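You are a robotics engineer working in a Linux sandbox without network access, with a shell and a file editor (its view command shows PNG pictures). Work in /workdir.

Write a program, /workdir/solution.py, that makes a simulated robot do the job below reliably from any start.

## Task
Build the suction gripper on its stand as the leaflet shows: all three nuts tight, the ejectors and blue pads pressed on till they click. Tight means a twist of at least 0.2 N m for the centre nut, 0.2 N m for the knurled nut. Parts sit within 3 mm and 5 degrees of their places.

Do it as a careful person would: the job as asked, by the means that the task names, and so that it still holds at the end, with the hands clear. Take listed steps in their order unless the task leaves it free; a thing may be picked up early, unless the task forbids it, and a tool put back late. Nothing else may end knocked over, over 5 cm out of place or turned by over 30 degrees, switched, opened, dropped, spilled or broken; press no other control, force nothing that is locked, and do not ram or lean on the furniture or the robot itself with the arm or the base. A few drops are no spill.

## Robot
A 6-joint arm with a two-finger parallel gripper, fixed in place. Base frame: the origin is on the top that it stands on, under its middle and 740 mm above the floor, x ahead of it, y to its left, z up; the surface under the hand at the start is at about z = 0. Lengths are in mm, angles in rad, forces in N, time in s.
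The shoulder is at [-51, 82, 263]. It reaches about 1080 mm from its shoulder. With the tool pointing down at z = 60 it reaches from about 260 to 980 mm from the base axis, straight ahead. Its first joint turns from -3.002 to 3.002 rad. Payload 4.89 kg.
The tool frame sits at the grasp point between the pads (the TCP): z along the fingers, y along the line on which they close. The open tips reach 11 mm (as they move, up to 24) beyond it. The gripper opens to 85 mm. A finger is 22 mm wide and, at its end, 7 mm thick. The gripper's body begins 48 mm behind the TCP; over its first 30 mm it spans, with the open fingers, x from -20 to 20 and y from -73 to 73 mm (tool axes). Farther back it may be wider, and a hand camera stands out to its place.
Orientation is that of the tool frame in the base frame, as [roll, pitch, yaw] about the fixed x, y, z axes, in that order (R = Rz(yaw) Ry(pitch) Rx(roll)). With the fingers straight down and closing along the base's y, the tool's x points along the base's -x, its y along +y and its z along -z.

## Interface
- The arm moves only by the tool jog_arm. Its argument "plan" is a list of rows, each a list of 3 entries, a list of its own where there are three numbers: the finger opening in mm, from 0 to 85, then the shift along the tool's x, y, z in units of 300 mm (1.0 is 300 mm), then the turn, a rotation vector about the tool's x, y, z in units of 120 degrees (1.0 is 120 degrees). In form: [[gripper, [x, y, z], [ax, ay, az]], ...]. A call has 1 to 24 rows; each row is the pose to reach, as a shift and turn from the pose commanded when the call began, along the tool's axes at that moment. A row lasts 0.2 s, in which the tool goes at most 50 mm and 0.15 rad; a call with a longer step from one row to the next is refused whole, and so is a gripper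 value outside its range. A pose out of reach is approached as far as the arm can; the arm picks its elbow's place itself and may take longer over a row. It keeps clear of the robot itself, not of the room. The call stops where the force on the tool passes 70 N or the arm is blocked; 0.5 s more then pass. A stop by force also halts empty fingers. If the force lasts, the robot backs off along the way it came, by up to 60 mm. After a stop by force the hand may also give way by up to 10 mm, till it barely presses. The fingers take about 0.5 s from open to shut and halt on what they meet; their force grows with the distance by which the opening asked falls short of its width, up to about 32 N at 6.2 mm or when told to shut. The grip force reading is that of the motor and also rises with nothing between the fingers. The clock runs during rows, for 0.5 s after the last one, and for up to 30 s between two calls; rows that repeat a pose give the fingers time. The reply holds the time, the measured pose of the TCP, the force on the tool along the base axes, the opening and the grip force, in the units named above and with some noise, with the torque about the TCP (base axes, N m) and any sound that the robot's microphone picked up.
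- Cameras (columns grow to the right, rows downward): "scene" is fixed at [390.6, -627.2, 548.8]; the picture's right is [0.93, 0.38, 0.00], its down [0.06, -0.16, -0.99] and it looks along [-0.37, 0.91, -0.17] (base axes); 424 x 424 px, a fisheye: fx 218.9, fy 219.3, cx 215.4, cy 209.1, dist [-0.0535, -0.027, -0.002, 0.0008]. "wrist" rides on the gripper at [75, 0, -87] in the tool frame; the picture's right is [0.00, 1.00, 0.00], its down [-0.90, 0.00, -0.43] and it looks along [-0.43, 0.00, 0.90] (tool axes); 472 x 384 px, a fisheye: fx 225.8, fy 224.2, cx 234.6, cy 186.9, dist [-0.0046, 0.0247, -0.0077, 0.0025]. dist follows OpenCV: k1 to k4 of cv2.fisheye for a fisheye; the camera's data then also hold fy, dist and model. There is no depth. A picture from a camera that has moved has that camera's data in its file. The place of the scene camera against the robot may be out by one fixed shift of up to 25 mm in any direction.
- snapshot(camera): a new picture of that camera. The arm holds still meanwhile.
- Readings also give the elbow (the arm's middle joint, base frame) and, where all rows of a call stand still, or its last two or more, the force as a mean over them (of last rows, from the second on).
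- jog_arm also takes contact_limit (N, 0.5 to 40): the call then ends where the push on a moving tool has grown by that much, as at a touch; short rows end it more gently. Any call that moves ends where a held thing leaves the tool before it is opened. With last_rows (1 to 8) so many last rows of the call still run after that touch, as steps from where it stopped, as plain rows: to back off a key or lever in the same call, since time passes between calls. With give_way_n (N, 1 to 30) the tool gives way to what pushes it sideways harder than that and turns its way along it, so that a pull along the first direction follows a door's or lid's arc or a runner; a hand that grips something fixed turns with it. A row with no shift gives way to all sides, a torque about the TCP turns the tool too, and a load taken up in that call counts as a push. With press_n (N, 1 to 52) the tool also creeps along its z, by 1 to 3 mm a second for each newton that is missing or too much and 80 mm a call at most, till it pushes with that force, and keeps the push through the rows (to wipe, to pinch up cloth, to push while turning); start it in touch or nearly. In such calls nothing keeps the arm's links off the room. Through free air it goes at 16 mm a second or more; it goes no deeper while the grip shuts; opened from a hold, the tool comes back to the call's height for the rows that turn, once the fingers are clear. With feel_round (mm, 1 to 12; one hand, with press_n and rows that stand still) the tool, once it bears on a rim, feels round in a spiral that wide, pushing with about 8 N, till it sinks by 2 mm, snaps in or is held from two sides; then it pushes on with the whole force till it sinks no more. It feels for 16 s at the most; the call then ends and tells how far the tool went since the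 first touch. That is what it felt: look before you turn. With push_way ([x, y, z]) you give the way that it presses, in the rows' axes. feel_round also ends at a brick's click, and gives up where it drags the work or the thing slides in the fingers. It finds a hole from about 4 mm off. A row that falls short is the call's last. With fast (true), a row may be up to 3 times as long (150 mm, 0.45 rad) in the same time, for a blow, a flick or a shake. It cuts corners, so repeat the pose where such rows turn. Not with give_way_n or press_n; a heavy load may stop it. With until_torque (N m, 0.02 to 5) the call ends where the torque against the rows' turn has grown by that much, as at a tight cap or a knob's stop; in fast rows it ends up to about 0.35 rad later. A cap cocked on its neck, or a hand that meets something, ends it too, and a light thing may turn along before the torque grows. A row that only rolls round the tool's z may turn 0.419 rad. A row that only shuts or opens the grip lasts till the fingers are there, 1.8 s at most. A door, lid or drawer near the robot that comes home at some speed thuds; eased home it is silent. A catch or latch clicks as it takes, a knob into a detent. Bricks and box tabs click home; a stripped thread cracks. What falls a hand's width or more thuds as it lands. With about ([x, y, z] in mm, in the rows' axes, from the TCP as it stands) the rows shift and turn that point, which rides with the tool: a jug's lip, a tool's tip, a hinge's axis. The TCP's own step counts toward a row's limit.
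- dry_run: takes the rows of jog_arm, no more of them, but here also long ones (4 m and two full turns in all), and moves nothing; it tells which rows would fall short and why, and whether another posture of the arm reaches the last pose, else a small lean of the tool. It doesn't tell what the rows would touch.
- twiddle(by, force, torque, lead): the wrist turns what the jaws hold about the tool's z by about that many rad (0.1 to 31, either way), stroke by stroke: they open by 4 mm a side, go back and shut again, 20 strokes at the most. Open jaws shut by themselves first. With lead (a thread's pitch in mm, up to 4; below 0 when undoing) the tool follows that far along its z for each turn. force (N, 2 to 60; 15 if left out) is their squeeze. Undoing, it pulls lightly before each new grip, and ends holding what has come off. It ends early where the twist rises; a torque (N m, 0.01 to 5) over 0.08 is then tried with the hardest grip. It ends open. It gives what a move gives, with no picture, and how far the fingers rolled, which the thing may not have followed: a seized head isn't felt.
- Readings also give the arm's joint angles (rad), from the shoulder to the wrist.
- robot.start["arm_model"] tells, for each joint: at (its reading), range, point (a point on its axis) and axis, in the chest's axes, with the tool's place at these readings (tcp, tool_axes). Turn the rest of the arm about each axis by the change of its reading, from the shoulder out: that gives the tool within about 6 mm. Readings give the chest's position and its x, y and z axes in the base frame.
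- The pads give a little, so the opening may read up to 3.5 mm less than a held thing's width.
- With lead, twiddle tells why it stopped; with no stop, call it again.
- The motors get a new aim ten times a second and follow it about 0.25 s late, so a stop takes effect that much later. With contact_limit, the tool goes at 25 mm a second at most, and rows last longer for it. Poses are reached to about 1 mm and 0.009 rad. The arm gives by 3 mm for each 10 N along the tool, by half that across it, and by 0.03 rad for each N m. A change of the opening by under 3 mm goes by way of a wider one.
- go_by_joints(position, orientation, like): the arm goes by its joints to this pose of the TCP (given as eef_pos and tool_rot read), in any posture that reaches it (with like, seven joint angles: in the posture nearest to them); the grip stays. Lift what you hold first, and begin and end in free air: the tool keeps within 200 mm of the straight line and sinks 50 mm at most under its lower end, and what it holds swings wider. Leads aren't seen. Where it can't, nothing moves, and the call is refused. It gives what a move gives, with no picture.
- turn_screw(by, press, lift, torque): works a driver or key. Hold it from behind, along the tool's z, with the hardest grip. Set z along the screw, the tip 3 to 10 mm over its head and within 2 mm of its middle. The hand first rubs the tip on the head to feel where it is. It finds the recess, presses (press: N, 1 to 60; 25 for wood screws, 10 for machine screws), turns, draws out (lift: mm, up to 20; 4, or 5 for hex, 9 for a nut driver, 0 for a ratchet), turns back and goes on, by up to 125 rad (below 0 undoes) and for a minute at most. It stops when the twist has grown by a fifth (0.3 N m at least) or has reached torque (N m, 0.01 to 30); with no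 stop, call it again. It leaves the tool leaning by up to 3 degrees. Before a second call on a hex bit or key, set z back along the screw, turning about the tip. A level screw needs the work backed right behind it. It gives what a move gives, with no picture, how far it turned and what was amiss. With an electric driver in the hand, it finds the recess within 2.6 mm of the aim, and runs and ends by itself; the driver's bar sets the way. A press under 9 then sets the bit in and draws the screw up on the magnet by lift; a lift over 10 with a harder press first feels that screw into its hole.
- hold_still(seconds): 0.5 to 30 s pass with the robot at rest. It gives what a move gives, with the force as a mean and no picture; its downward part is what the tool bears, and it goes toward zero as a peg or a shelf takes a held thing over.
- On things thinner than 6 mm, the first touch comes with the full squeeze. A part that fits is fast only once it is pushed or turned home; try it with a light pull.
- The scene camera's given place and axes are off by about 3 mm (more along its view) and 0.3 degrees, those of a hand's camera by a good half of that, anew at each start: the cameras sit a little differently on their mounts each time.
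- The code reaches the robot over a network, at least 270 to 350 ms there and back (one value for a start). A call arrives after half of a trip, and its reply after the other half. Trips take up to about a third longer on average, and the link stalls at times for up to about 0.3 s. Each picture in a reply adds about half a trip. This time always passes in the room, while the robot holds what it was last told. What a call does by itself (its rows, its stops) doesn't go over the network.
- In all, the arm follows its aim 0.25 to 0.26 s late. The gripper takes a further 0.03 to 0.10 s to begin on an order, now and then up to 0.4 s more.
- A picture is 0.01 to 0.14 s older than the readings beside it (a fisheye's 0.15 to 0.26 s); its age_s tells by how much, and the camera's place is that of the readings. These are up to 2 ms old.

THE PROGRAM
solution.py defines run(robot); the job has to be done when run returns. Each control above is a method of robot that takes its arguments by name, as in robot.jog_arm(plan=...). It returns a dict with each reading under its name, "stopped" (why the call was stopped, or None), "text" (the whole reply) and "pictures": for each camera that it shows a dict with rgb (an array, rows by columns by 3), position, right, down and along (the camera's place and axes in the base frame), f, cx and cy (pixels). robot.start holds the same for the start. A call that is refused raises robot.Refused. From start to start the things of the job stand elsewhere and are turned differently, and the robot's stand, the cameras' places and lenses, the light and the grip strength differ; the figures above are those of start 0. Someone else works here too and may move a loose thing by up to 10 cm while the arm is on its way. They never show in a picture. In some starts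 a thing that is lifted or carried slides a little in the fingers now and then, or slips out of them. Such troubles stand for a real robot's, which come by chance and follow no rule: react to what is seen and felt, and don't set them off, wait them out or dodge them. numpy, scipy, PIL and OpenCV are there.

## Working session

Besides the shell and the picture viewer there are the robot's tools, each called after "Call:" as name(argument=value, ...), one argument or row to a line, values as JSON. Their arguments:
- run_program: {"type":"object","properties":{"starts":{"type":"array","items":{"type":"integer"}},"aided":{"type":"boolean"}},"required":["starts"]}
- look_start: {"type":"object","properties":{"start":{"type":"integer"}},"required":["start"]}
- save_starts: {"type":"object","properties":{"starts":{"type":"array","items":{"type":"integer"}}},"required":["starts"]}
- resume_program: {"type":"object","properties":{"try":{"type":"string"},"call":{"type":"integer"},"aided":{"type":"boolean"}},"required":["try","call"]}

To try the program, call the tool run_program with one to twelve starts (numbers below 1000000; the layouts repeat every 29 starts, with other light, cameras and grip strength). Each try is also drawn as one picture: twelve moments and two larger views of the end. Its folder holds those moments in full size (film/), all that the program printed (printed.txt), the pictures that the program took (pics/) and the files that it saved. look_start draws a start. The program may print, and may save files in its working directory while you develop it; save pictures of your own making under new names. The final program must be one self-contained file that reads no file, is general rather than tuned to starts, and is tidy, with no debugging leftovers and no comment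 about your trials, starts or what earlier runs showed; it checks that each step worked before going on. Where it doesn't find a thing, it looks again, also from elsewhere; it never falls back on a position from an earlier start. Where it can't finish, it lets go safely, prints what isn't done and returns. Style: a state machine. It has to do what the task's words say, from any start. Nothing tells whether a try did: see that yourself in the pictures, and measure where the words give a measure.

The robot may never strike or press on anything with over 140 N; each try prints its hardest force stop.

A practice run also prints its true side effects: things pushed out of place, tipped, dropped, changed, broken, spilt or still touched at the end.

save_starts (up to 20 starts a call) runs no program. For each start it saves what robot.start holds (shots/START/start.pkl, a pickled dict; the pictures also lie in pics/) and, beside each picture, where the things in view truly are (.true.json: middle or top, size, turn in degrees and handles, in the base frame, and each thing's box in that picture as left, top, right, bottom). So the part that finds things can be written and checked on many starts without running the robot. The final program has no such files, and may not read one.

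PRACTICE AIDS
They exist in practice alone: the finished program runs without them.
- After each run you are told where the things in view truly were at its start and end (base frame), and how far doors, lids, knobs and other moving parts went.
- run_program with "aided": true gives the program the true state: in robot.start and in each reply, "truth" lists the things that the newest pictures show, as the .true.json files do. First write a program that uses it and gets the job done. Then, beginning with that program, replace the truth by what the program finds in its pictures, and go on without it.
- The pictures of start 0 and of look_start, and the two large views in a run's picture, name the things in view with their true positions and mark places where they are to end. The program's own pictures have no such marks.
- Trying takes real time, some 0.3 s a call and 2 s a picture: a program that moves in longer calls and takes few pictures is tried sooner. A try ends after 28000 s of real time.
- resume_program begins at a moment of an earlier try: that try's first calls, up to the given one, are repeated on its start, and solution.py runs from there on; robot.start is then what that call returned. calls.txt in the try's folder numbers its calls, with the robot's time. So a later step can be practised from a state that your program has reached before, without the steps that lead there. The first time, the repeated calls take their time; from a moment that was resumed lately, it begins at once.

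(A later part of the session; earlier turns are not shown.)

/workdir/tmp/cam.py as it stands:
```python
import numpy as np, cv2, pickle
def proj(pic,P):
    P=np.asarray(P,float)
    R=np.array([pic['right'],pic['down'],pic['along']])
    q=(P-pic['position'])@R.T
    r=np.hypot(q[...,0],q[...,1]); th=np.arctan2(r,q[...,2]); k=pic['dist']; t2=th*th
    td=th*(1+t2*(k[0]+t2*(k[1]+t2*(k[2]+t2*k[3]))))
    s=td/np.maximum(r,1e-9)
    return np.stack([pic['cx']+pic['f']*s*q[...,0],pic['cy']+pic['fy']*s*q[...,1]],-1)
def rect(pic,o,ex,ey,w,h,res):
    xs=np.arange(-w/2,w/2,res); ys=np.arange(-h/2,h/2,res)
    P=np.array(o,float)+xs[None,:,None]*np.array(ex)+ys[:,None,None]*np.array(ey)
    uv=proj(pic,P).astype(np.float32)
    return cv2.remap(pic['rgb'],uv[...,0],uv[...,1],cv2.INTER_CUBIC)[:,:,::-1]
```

View /workdir/tmp/a.png

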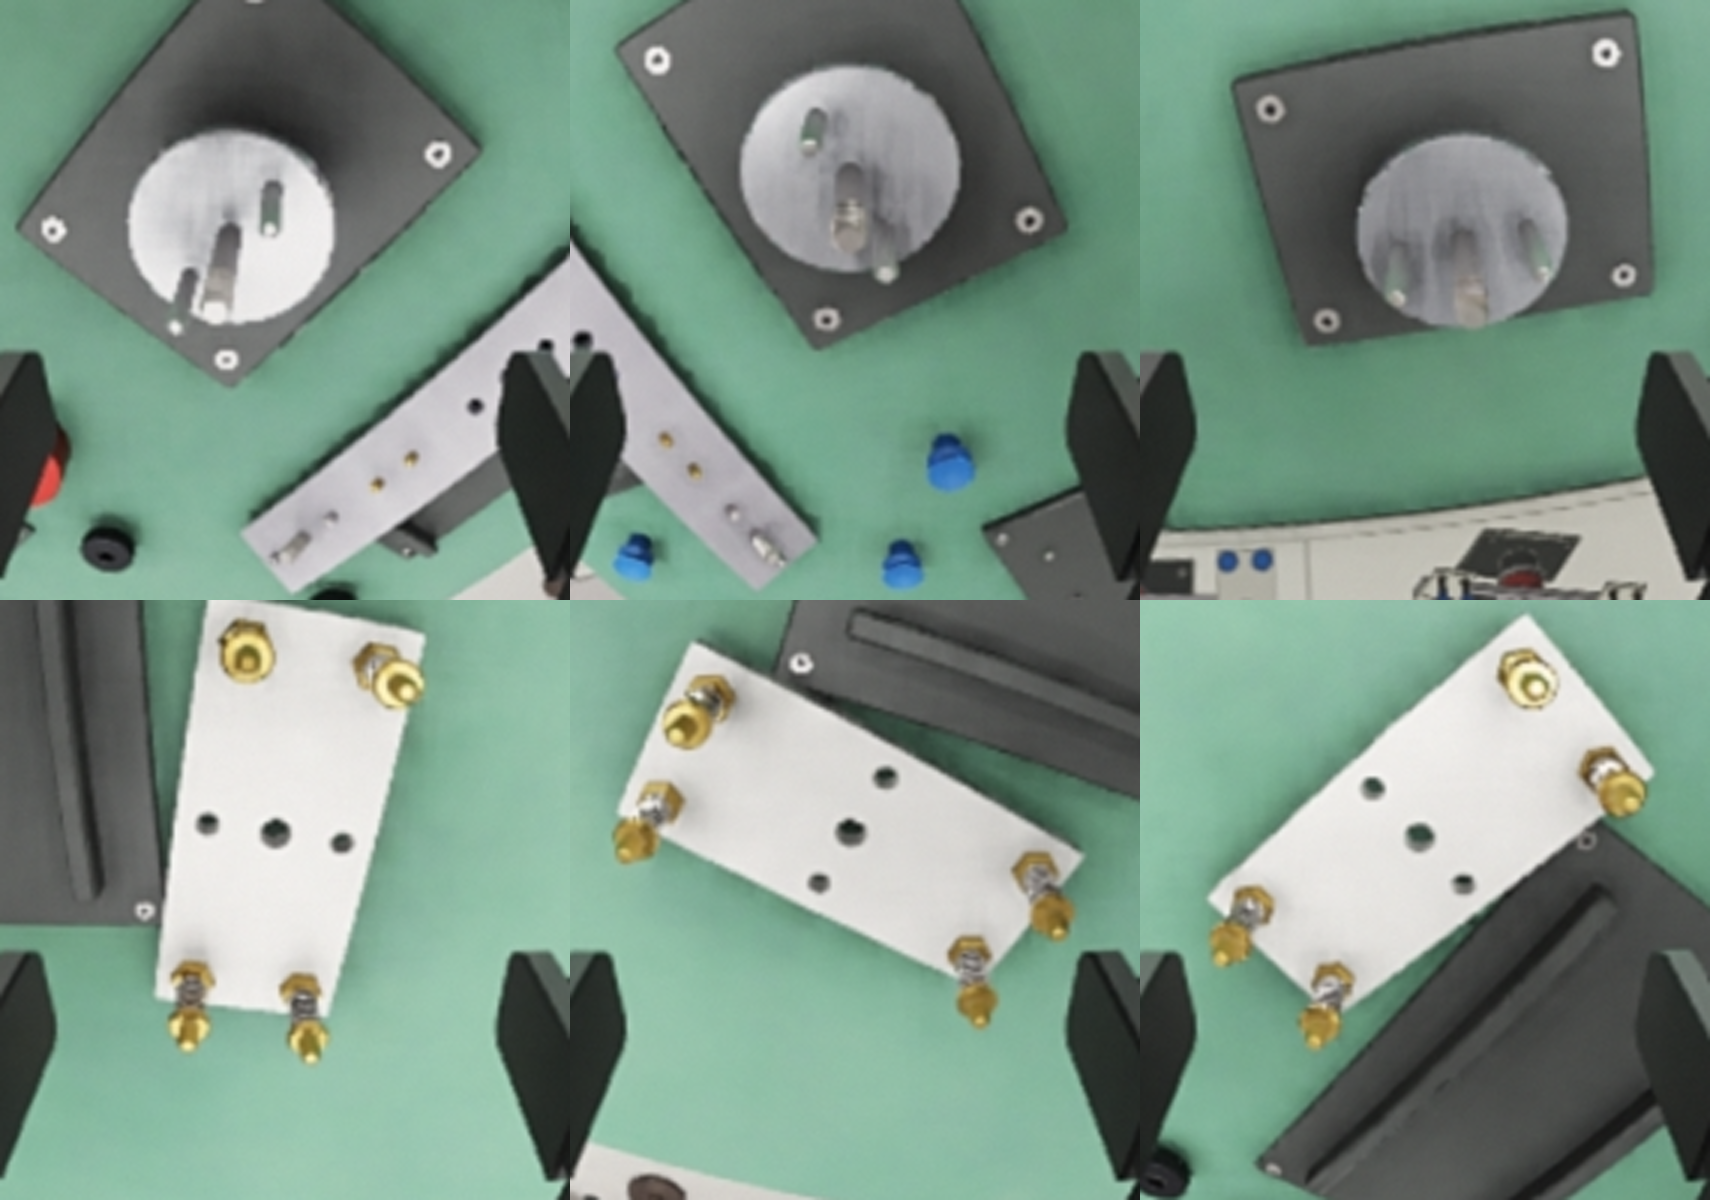

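View /workdir/tmp/b.png

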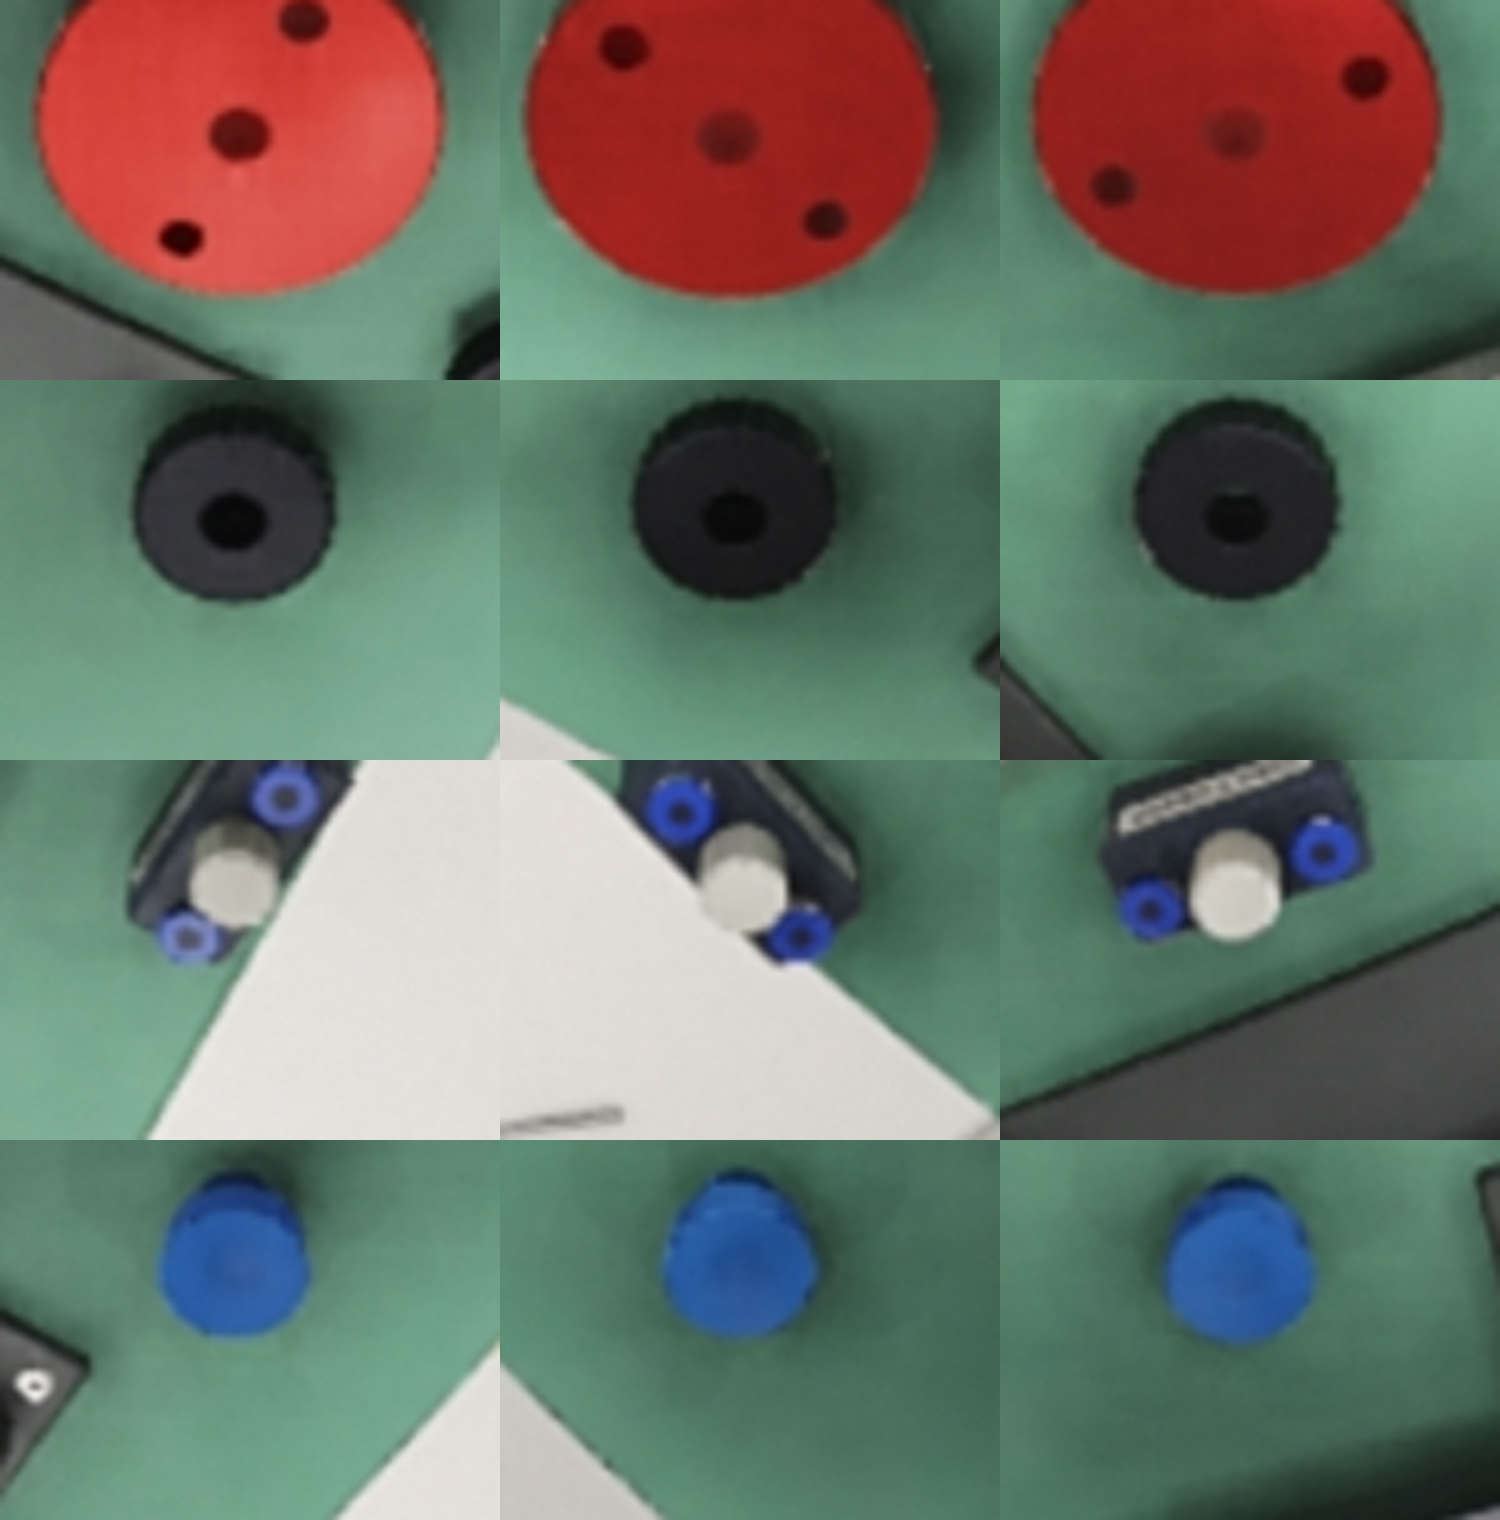

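```bash
cd /workdir; python3 -c "
import cv2,numpy as np,pickle
a=cv2.imread('runs/006_start1/film/04_64s.png');b=cv2.imread('runs/006_start1/film/05_76s.png');print(a.shape)
c=pickle.load(open('runs/006_start1/cnut1.pkl','rb'))['pictures']['wrist'];print(c['position'],c['along'])
d=cv2.imread('shots/11/pics/000_scene.png')
cv2.imwrite('tmp/a.png',cv2.resize(np.hstack([b,d]),None,fx=1.8,fy=1.8,interpolation=cv2.INTER_CUBIC))
"; cat > tmp/lay.py <<'E'
import sys; sys.path.insert(0,'tmp')
from cam import *
import json,glob,os
ims=[]
for s in [0,1,2,32]+list(range(4,29)):
    d=pickle.load(open(f'shots/{s}/start.pkl','rb'))
    sc=d['pictures']['scene']
    L=[t for c in ['scene','wrist'] for t in json.load(open(f'shots/{s}/pics/000_{c}.true.json'))['things']]
    lf=[ (t['centre'],t['yaw'],t['size']) for t in L if t['name']=='leaflet']
    near=min(L,key=lambda t:np.hypot(*t['centre'][:2])); far=max(L,key=lambda t:np.hypot(*t['centre'][:2]))
    print(s,d['arm_model']['point'][1],d['chest position'][2],d['joint angles'][0],lf[:1],near['name'],near['centre'][:2],far['name'],far['centre'][:2])
E
python3 tmp/lay.py
```

```text
(400, 640, 3)
[227.8  95.2 300.7] [ 0.368   0.1956 -0.909 ]
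0 [-51.2, 81.7, 0.0] 262.8 0.937 [] centre nut [273.0, -63.0] vacuum ejector [818.0, 704.0]
1 [-39.0, 96.1, 0.0] 262.9 0.799 [] centre nut [92.0, 196.0] vacuum ejector [359.0, 883.0]
2 [-73.6, 34.8, 0.0] 263.0 1.316 [] centre nut [274.0, 122.0] suction pad [245.0, 910.0]
32 [25.0, 133.5, 0.0] 263.1 0.257 [] pad plate [316.0, 107.0] suction pad [430.0, 916.0]
4 [-77.8, 7.0, 0.0] 262.9 1.52 [] pad plate [185.0, 313.0] suction pad [300.0, 962.0]
5 [105.0, 130.5, 0.0] 262.8 -0.332 [] pad plate [343.0, -81.0] suction pad [890.0, 436.0]
6 [30.8, 134.9, 0.0] 262.9 0.213 [([213.0, 335.0, 133.0], 37.0, [420.0, 193.0, 265.0])] centre nut [230.0, -148.0] vacuum ejector [789.0, 632.0]
7 [26.9, 134.0, 0.0] 262.7 0.243 [] flange adapter [352.0, 175.0] suction pad [875.0, 425.0]
8 [-62.5, 63.5, 0.0] 262.7 1.093 [] pad plate [217.0, 243.0] suction pad [171.0, 830.0]
9 [33.1, 135.4, 0.0] 262.7 0.195 [] knurled nut [297.0, -219.0] vacuum ejector [899.0, 374.0]
10 [153.6, 101.4, 0.0] 262.8 -0.745 [] knurled nut [237.0, -106.0] suction pad [719.0, 581.0]
11 [-53.6, 78.4, 0.0] 263.0 0.967 [] centre nut [202.0, 381.0] suction pad [384.0, 959.0]
12 [-20.5, 112.1, 0.0] 262.6 0.623 [] flange adapter [307.0, -185.0] suction pad [908.0, 479.0]
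13 [53.7, 137.9, 0.0] 262.9 0.045 [([337.0, 452.0, 132.0], 36.0, [420.0, 193.0, 265.0])] knurled nut [175.0, 54.0] vacuum ejector [912.0, 323.0]
14 [95.3, 133.4, 0.0] 262.8 -0.258 [] pad plate [336.0, 134.0] suction pad [734.0, 568.0]
15 [68.6, 137.7, 0.0] 262.9 -0.063 [] knurled nut [404.0, 120.0] suction pad [921.0, 489.0]
16 [-19.8, 112.6, 0.0] 262.9 0.618 [] knurled nut [265.0, -196.0] suction pad [714.0, 583.0]
17 [-77.5, 11.6, 0.0] 262.7 1.487 [([24.0, 474.0, 133.0], 79.0, [420.0, 193.0, 265.0])] flange adapter [429.0, 94.0] vacuum ejector [265.0, 970.0]
18 [53.5, 137.8, 0.0] 262.7 0.047 [] centre nut [119.0, 376.0] suction pad [408.0, 789.0]
19 [153.4, 101.6, 0.0] 262.9 -0.744 [] pad plate [227.0, -170.0] suction pad [879.0, 631.0]
20 [39.3, 136.4, 0.0] 263.0 0.15 [([334.0, 492.0, 133.0], 50.0, [420.0, 193.0, 265.0])] pad plate [274.0, -80.0] suction pad [859.0, 362.0]
21 [22.7, 132.9, 0.0] 262.8 0.274 [] centre nut [228.0, -181.0] suction pad [933.0, 482.0]
22 [45.2, 137.2, 0.0] 262.9 0.108 [] centre nut [155.0, 261.0] vacuum ejector [410.0, 896.0]
23 [-62.3, 63.9, 0.0] 262.9 1.089 [] knurled nut [169.0, 192.0] suction pad [442.0, 877.0]
24 [49.6, 137.6, 0.0] 262.9 0.075 [] centre nut [179.0, -75.0] suction pad [868.0, 296.0]
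25 [-49.3, 84.2, 0.0] 262.8 0.915 [] pad plate [246.0, 131.0] vacuum ejector [846.0, 565.0]
26 [-67.0, 54.1, 0.0] 262.8 1.168 [] flange adapter [407.0, 37.0] suction pad [423.0, 845.0]
27 [61.6, 138.0, 0.0] 262.9 -0.012 [] knurled nut [336.0, 102.0] suction pad [487.0, 810.0]
28 [-21.8, 111.2, 0.0] 262.8 0.634 [] knurled nut [382.0, 89.0] suction pad [829.0, 331.0]Traceback (most recent call last):
  File "<string>", line 6, in <module>
    cv2.imwrite('tmp/a.png',cv2.resize(np.hstack([b,d]),None,fx=1.8,fy=1.8,interpolation=cv2.INTER_CUBIC))
                                       ~~~~~~~~~^^^^^^^
    return _nx.concatenate(arrs, 1, dtype=dtype, casting=casting)
           ~~~~~~~~~~~~~~~^^^^^^^^^^^^^^^^^^^^^^^^^^^^^^^^^^^^^^^
ValueError: all the input array dimensions except for the concatenation axis must match exactly, but along dimension 0, the array at index 0 has size 400 and the array at index 1 has size 424
```

View /workdir/tmp/a.png

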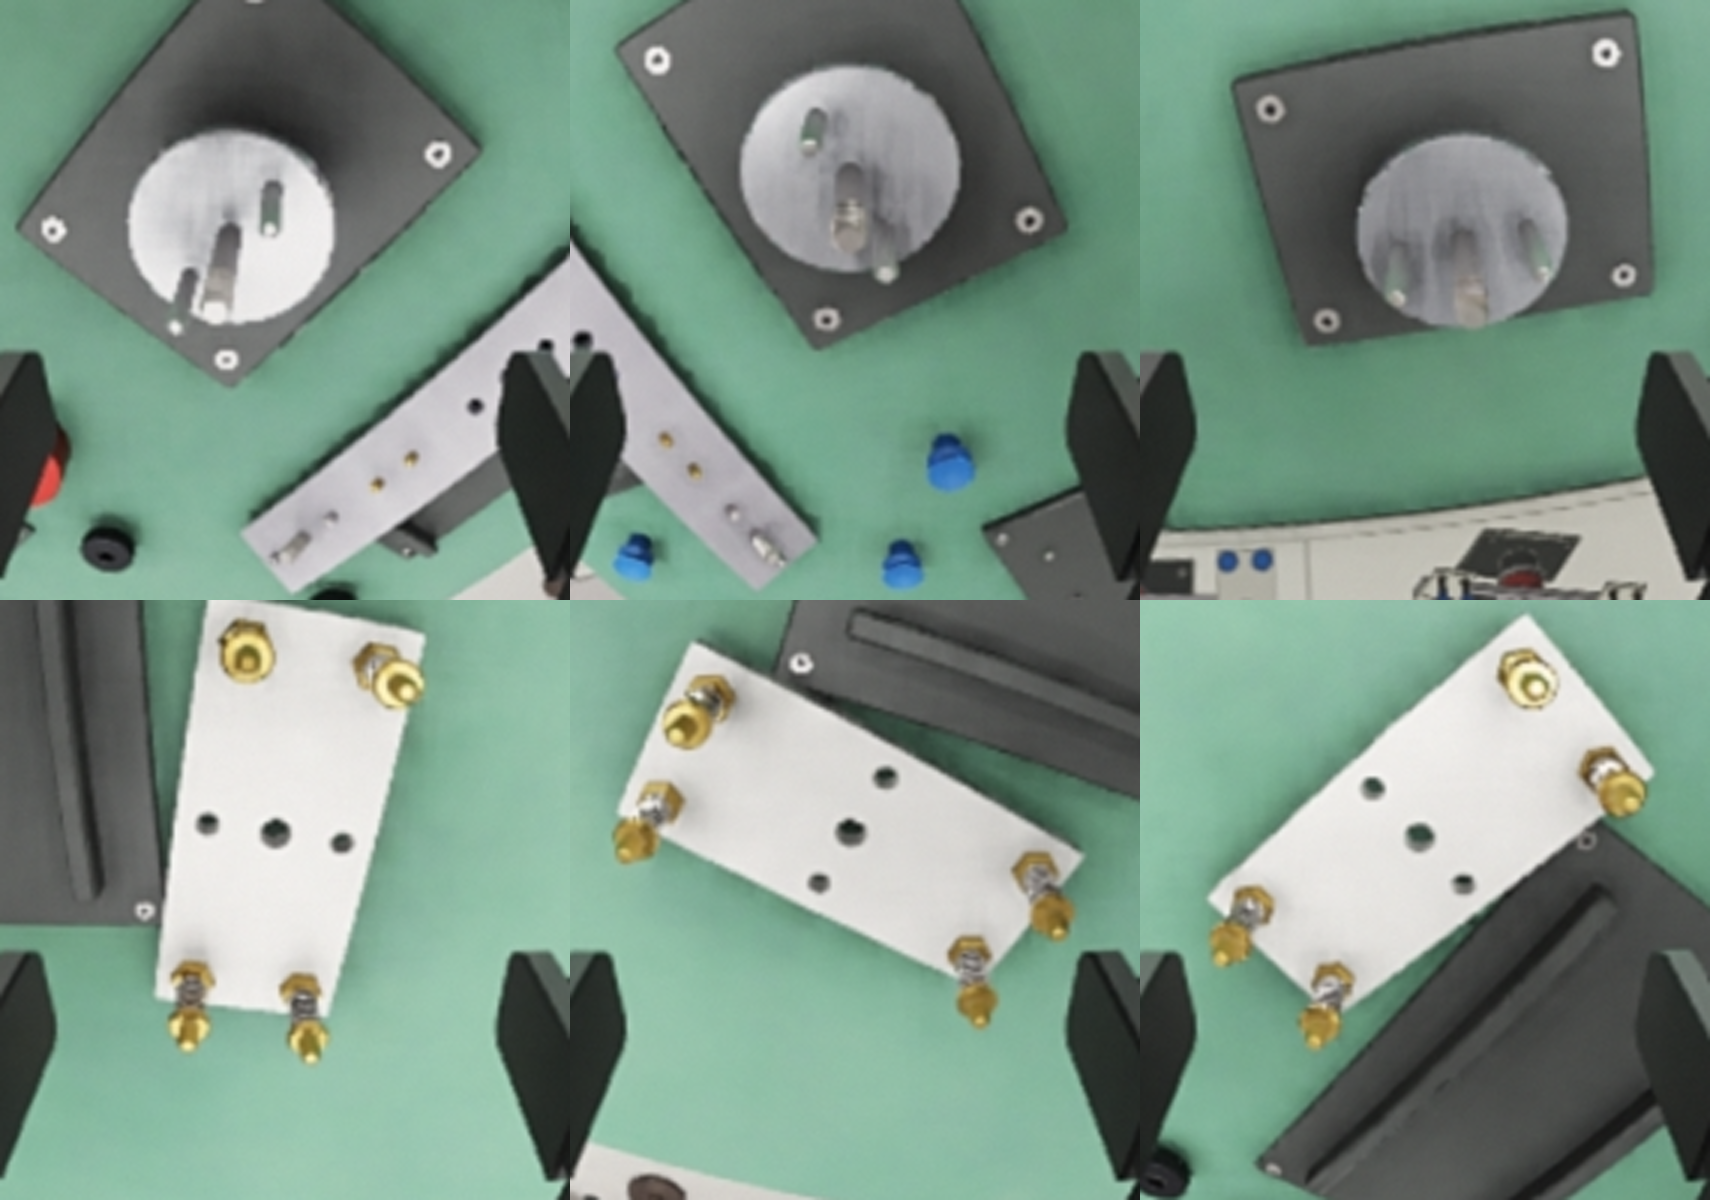

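```bash
cd /workdir; python3 -c "
import cv2,numpy as np,pickle
b=cv2.imread('runs/006_start1/film/05_76s.png')[:,120:520]
d=cv2.imread('shots/11/pics/000_scene.png')[12:412,12:412]
e=cv2.imread('shots/0/pics/000_scene.png')[12:412,12:412]
cv2.imwrite('tmp/a.png',cv2.resize(np.hstack([b,d,e]),None,fx=1.4,fy=1.4,interpolation=cv2.INTER_CUBIC))
"
```

```text
(no output)
```

View /workdir/tmp/a.png

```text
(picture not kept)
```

```bash
cd /workdir; cat >> tmp/cam.py <<'E'
def ray(pic,uv):
    uv=np.asarray(uv,float)
    x=(uv[...,0]-pic['cx'])/pic['f']; y=(uv[...,1]-pic['cy'])/pic['fy']; td=np.hypot(x,y); k=pic['dist']; th=td.copy()
    for _ in range(8):
        t2=th*th; th=td/(1+t2*(k[0]+t2*(k[1]+t2*(k[2]+t2*k[3]))))
    s=np.sin(th)/np.maximum(td,1e-9)
    return np.stack([x*s,y*s,np.cos(th)],-1)@np.array([pic['right'],pic['down'],pic['along']])
def tri(obs):
    A=np.zeros((3,3));b=np.zeros(3)
    for pic,uv in obs:
        d=ray(pic,uv); M=np.eye(3)-np.outer(d,d); A+=M; b+=M@pic['position']
    P=np.linalg.solve(A,b)
    return P,[round(float(np.linalg.norm(proj(p,P)-uv)),1) for p,uv in obs]
def onz(pic,uv,z):
    d=ray(pic,uv); return pic['position']+d*((z-pic['position'][2])/d[...,2])[...,None]
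def load(f): return pickle.load(open(f,'rb'))['pictures']['wrist']
E
cat > tmp/t.py <<'E'
import sys; sys.path.insert(0,'tmp')
from cam import *
np.set_printoptions(precision=1,suppress=True)
def px(k,x,y,row): return np.array([140+(x-570*k+.5)/3-.5,100+(y-600*row+.5)/3-.5])
S=[load(f'runs/006_start1/stand{k}.pkl') for k in range(3)]
for k,L in enumerate([[(52,230),(438,154),(226,359)],[(657,60),(1029,220),(826,319)],[(1269,108),(1605,53),(1624,275),(1326,321)]]):
    print([onz(S[k],px(k,*p,0),10) for p in L])
for n,L in dict(disc=[(231,227),(850,168),(1462,230)],stud=[(215,312),(848,235),(1472,312)],d1=[(270,229),(885,272),(1397,296)],d2=[(175,327),(808,146),(1543,270)]).items():
    print(n,tri([(S[k],px(k,*L[k],0)) for k in range(3)]))
S=[load(f'runs/006_start1/plate{k}.pkl') for k in range(3)]
print(tri([(S[k],px(k,*[(275,832),(850,832),(1420,836)][k],1)) for k in range(3)]))
for k,L in enumerate([[(207,823),(342,842),(425,636),(156,996),(330,1017)],[(885,777),(819,883),(694,642),(1083,856),(617,812)],[(1372,788),(1463,884),(1527,615),(1654,773),(1208,898)]]):
    print([onz(S[k],px(k,*p,1),9) for p in L])
for k,L in enumerate([[(247,660),(404,690),(189,1043),(312,1054)],[(678,733),(635,853),(1056,931),(980,1020)],[(1536,686),(1629,800),(1224,957),(1315,1040)]]):
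    print([onz(S[k],px(k,*p,1),44) for p in L])
for s in [0,1,2,5,29,30]:
    d=pickle.load(open(f'shots/{s}/start.pkl','rb')); p=d['pictures']['wrist']
    from scipy.spatial.transform import Rotation as Rot
    R=Rot.from_euler('xyz',d['tool_rot']).as_matrix()
    print(s,p['f'],p['fy'],p['cx'],p['cy'],list(np.round(p['dist'],4).tolist()),R.T@(p['position']-d['eef_pos']),(R.T@p['along']).round(4).tolist())
ims=[cv2.resize(load(f'runs/006_start1/{n}.pkl')['rgb'][90:290,130:340,::-1],None,fx=3,fy=3,interpolation=cv2.INTER_CUBIC) for n in ['beam1','beamend1','beamend2']]
cv2.imwrite('tmp/a.png',np.hstack(ims))
E
python3 tmp/t.py
```

```text
[array([230.8, 440.3,  10. ]), array([315.2, 555.3,  10. ]), array([315.3, 441.2,  10. ])]
[array([319.1, 440.3,  10. ]), array([234.2, 554.2,  10. ]), array([318.8, 554.3,  10. ])]
[array([318.9, 558.6,  10. ]), array([318.4, 444.2,  10. ]), array([234. , 443.7,  10. ]), array([234.2, 558.5,  10. ])]
disc (array([275.4, 498.8,  41.1]), [2.4, 1.9, 2.5])
stud (array([275.7, 498.5,  92.8]), [3.2, 2.2, 3.7])
d1 (array([275.4, 517.8,  77.2]), [2.8, 2.3, 2.8])
d2 (array([275.6, 479.2,  76.9]), [3.0, 2.5, 3.0])
(array([351. , 112.3,   6.1]), [2.8, 2.3, 2.5])
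[array([330.1, 117.2,   9. ]), array([367.5, 110.7,   9. ]), array([388.4, 168.4,   9. ]), array([309.1,  57.5,   9. ]), array([365. ,  48.5,   9. ])]
[array([332.2, 114.2,   9. ]), array([368.5, 106.4,   9. ]), array([311.4,  55.5,   9. ]), array([336.7, 177.4,   9. ]), array([364.5,  44.6,   9. ])]
[array([372.2, 108.9,   9. ]), array([334.5, 117.6,   9. ]), array([367.9,  47.3,   9. ]), array([312.5,  58.5,   9. ]), array([392.8, 166.6,   9. ])]
[array([345. , 167.2,  44. ]), array([377.2, 160.6,  44. ]), array([325.1,  67.8,  44. ]), array([358. ,  63.6,  44. ])]
[array([325.3,  63.7,  44. ]), array([356.5,  59.6,  44. ]), array([346.1, 162.2,  44. ]), array([377.3, 154.7,  44. ])]
[array([363. ,  58.9,  44. ]), array([329.9,  65.7,  44. ]), array([382.3, 156.3,  44. ]), array([349.7, 165.2,  44. ])]
0 225.8 224.2 234.6 186.9 [-0.0046, 0.0247, -0.0077, 0.0025] [ 75.9   0.6 -87.2] [-0.4317, 0.0006, 0.902]
1 225.8 224.2 234.6 186.9 [-0.0046, 0.0247, -0.0077, 0.0025] [ 74.9  -0.9 -87.4] [-0.43, 0.0, 0.9028]
2 225.8 224.2 234.6 186.9 [-0.0046, 0.0247, -0.0077, 0.0025] [ 75.6   1.  -87.5] [-0.4299, 0.0014, 0.9029]
5 225.8 224.2 234.6 186.9 [-0.0046, 0.0247, -0.0077, 0.0025] [ 75.8   0.9 -87.2] [-0.4307, 0.0011, 0.9025]
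29 225.8 224.2 234.6 186.9 [-0.0046, 0.0247, -0.0077, 0.0025] [ 74.3   0.8 -87.3] [-0.4305, 0.0016, 0.9026]
30 225.8 224.2 234.6 186.9 [-0.0046, 0.0247, -0.0077, 0.0025] [ 75.9   0.5 -87.3] [-0.4303, -0.002, 0.9027]
```

```bash
cd /workdir; cat > tmp/t.py <<'E'
import sys; sys.path.insert(0,'tmp')
from cam import *
ims=[]
for s in [1,2,4,7,8,9,13,17,18,19]:
    d=pickle.load(open(f'shots/{s}/start.pkl','rb'))
    im=rect(d['pictures']['scene'],[350,350,0],[0,-1,0],[-1,0,0],1700,1600,4.6).copy()
    f=lambda x,y:(int((850-(y-350))/4.6),int((800-(x-350))/4.6))
    for g in range(-400,1200,200):
        cv2.line(im,f(g,-500),f(g,1200),(0,0,255) if g==0 else (255,255,0),1); cv2.line(im,f(-500,g),f(1200,g),(0,0,255) if g==0 else (255,255,0),1)
    cv2.putText(im,str(s),(5,25),0,0.9,(0,255,255),2)
    ims.append(im)
cv2.imwrite('tmp/a.png',np.vstack([np.hstack(ims[:5]),np.hstack(ims[5:])]))
E
python3 tmp/t.py
```

```text
(no output)
```

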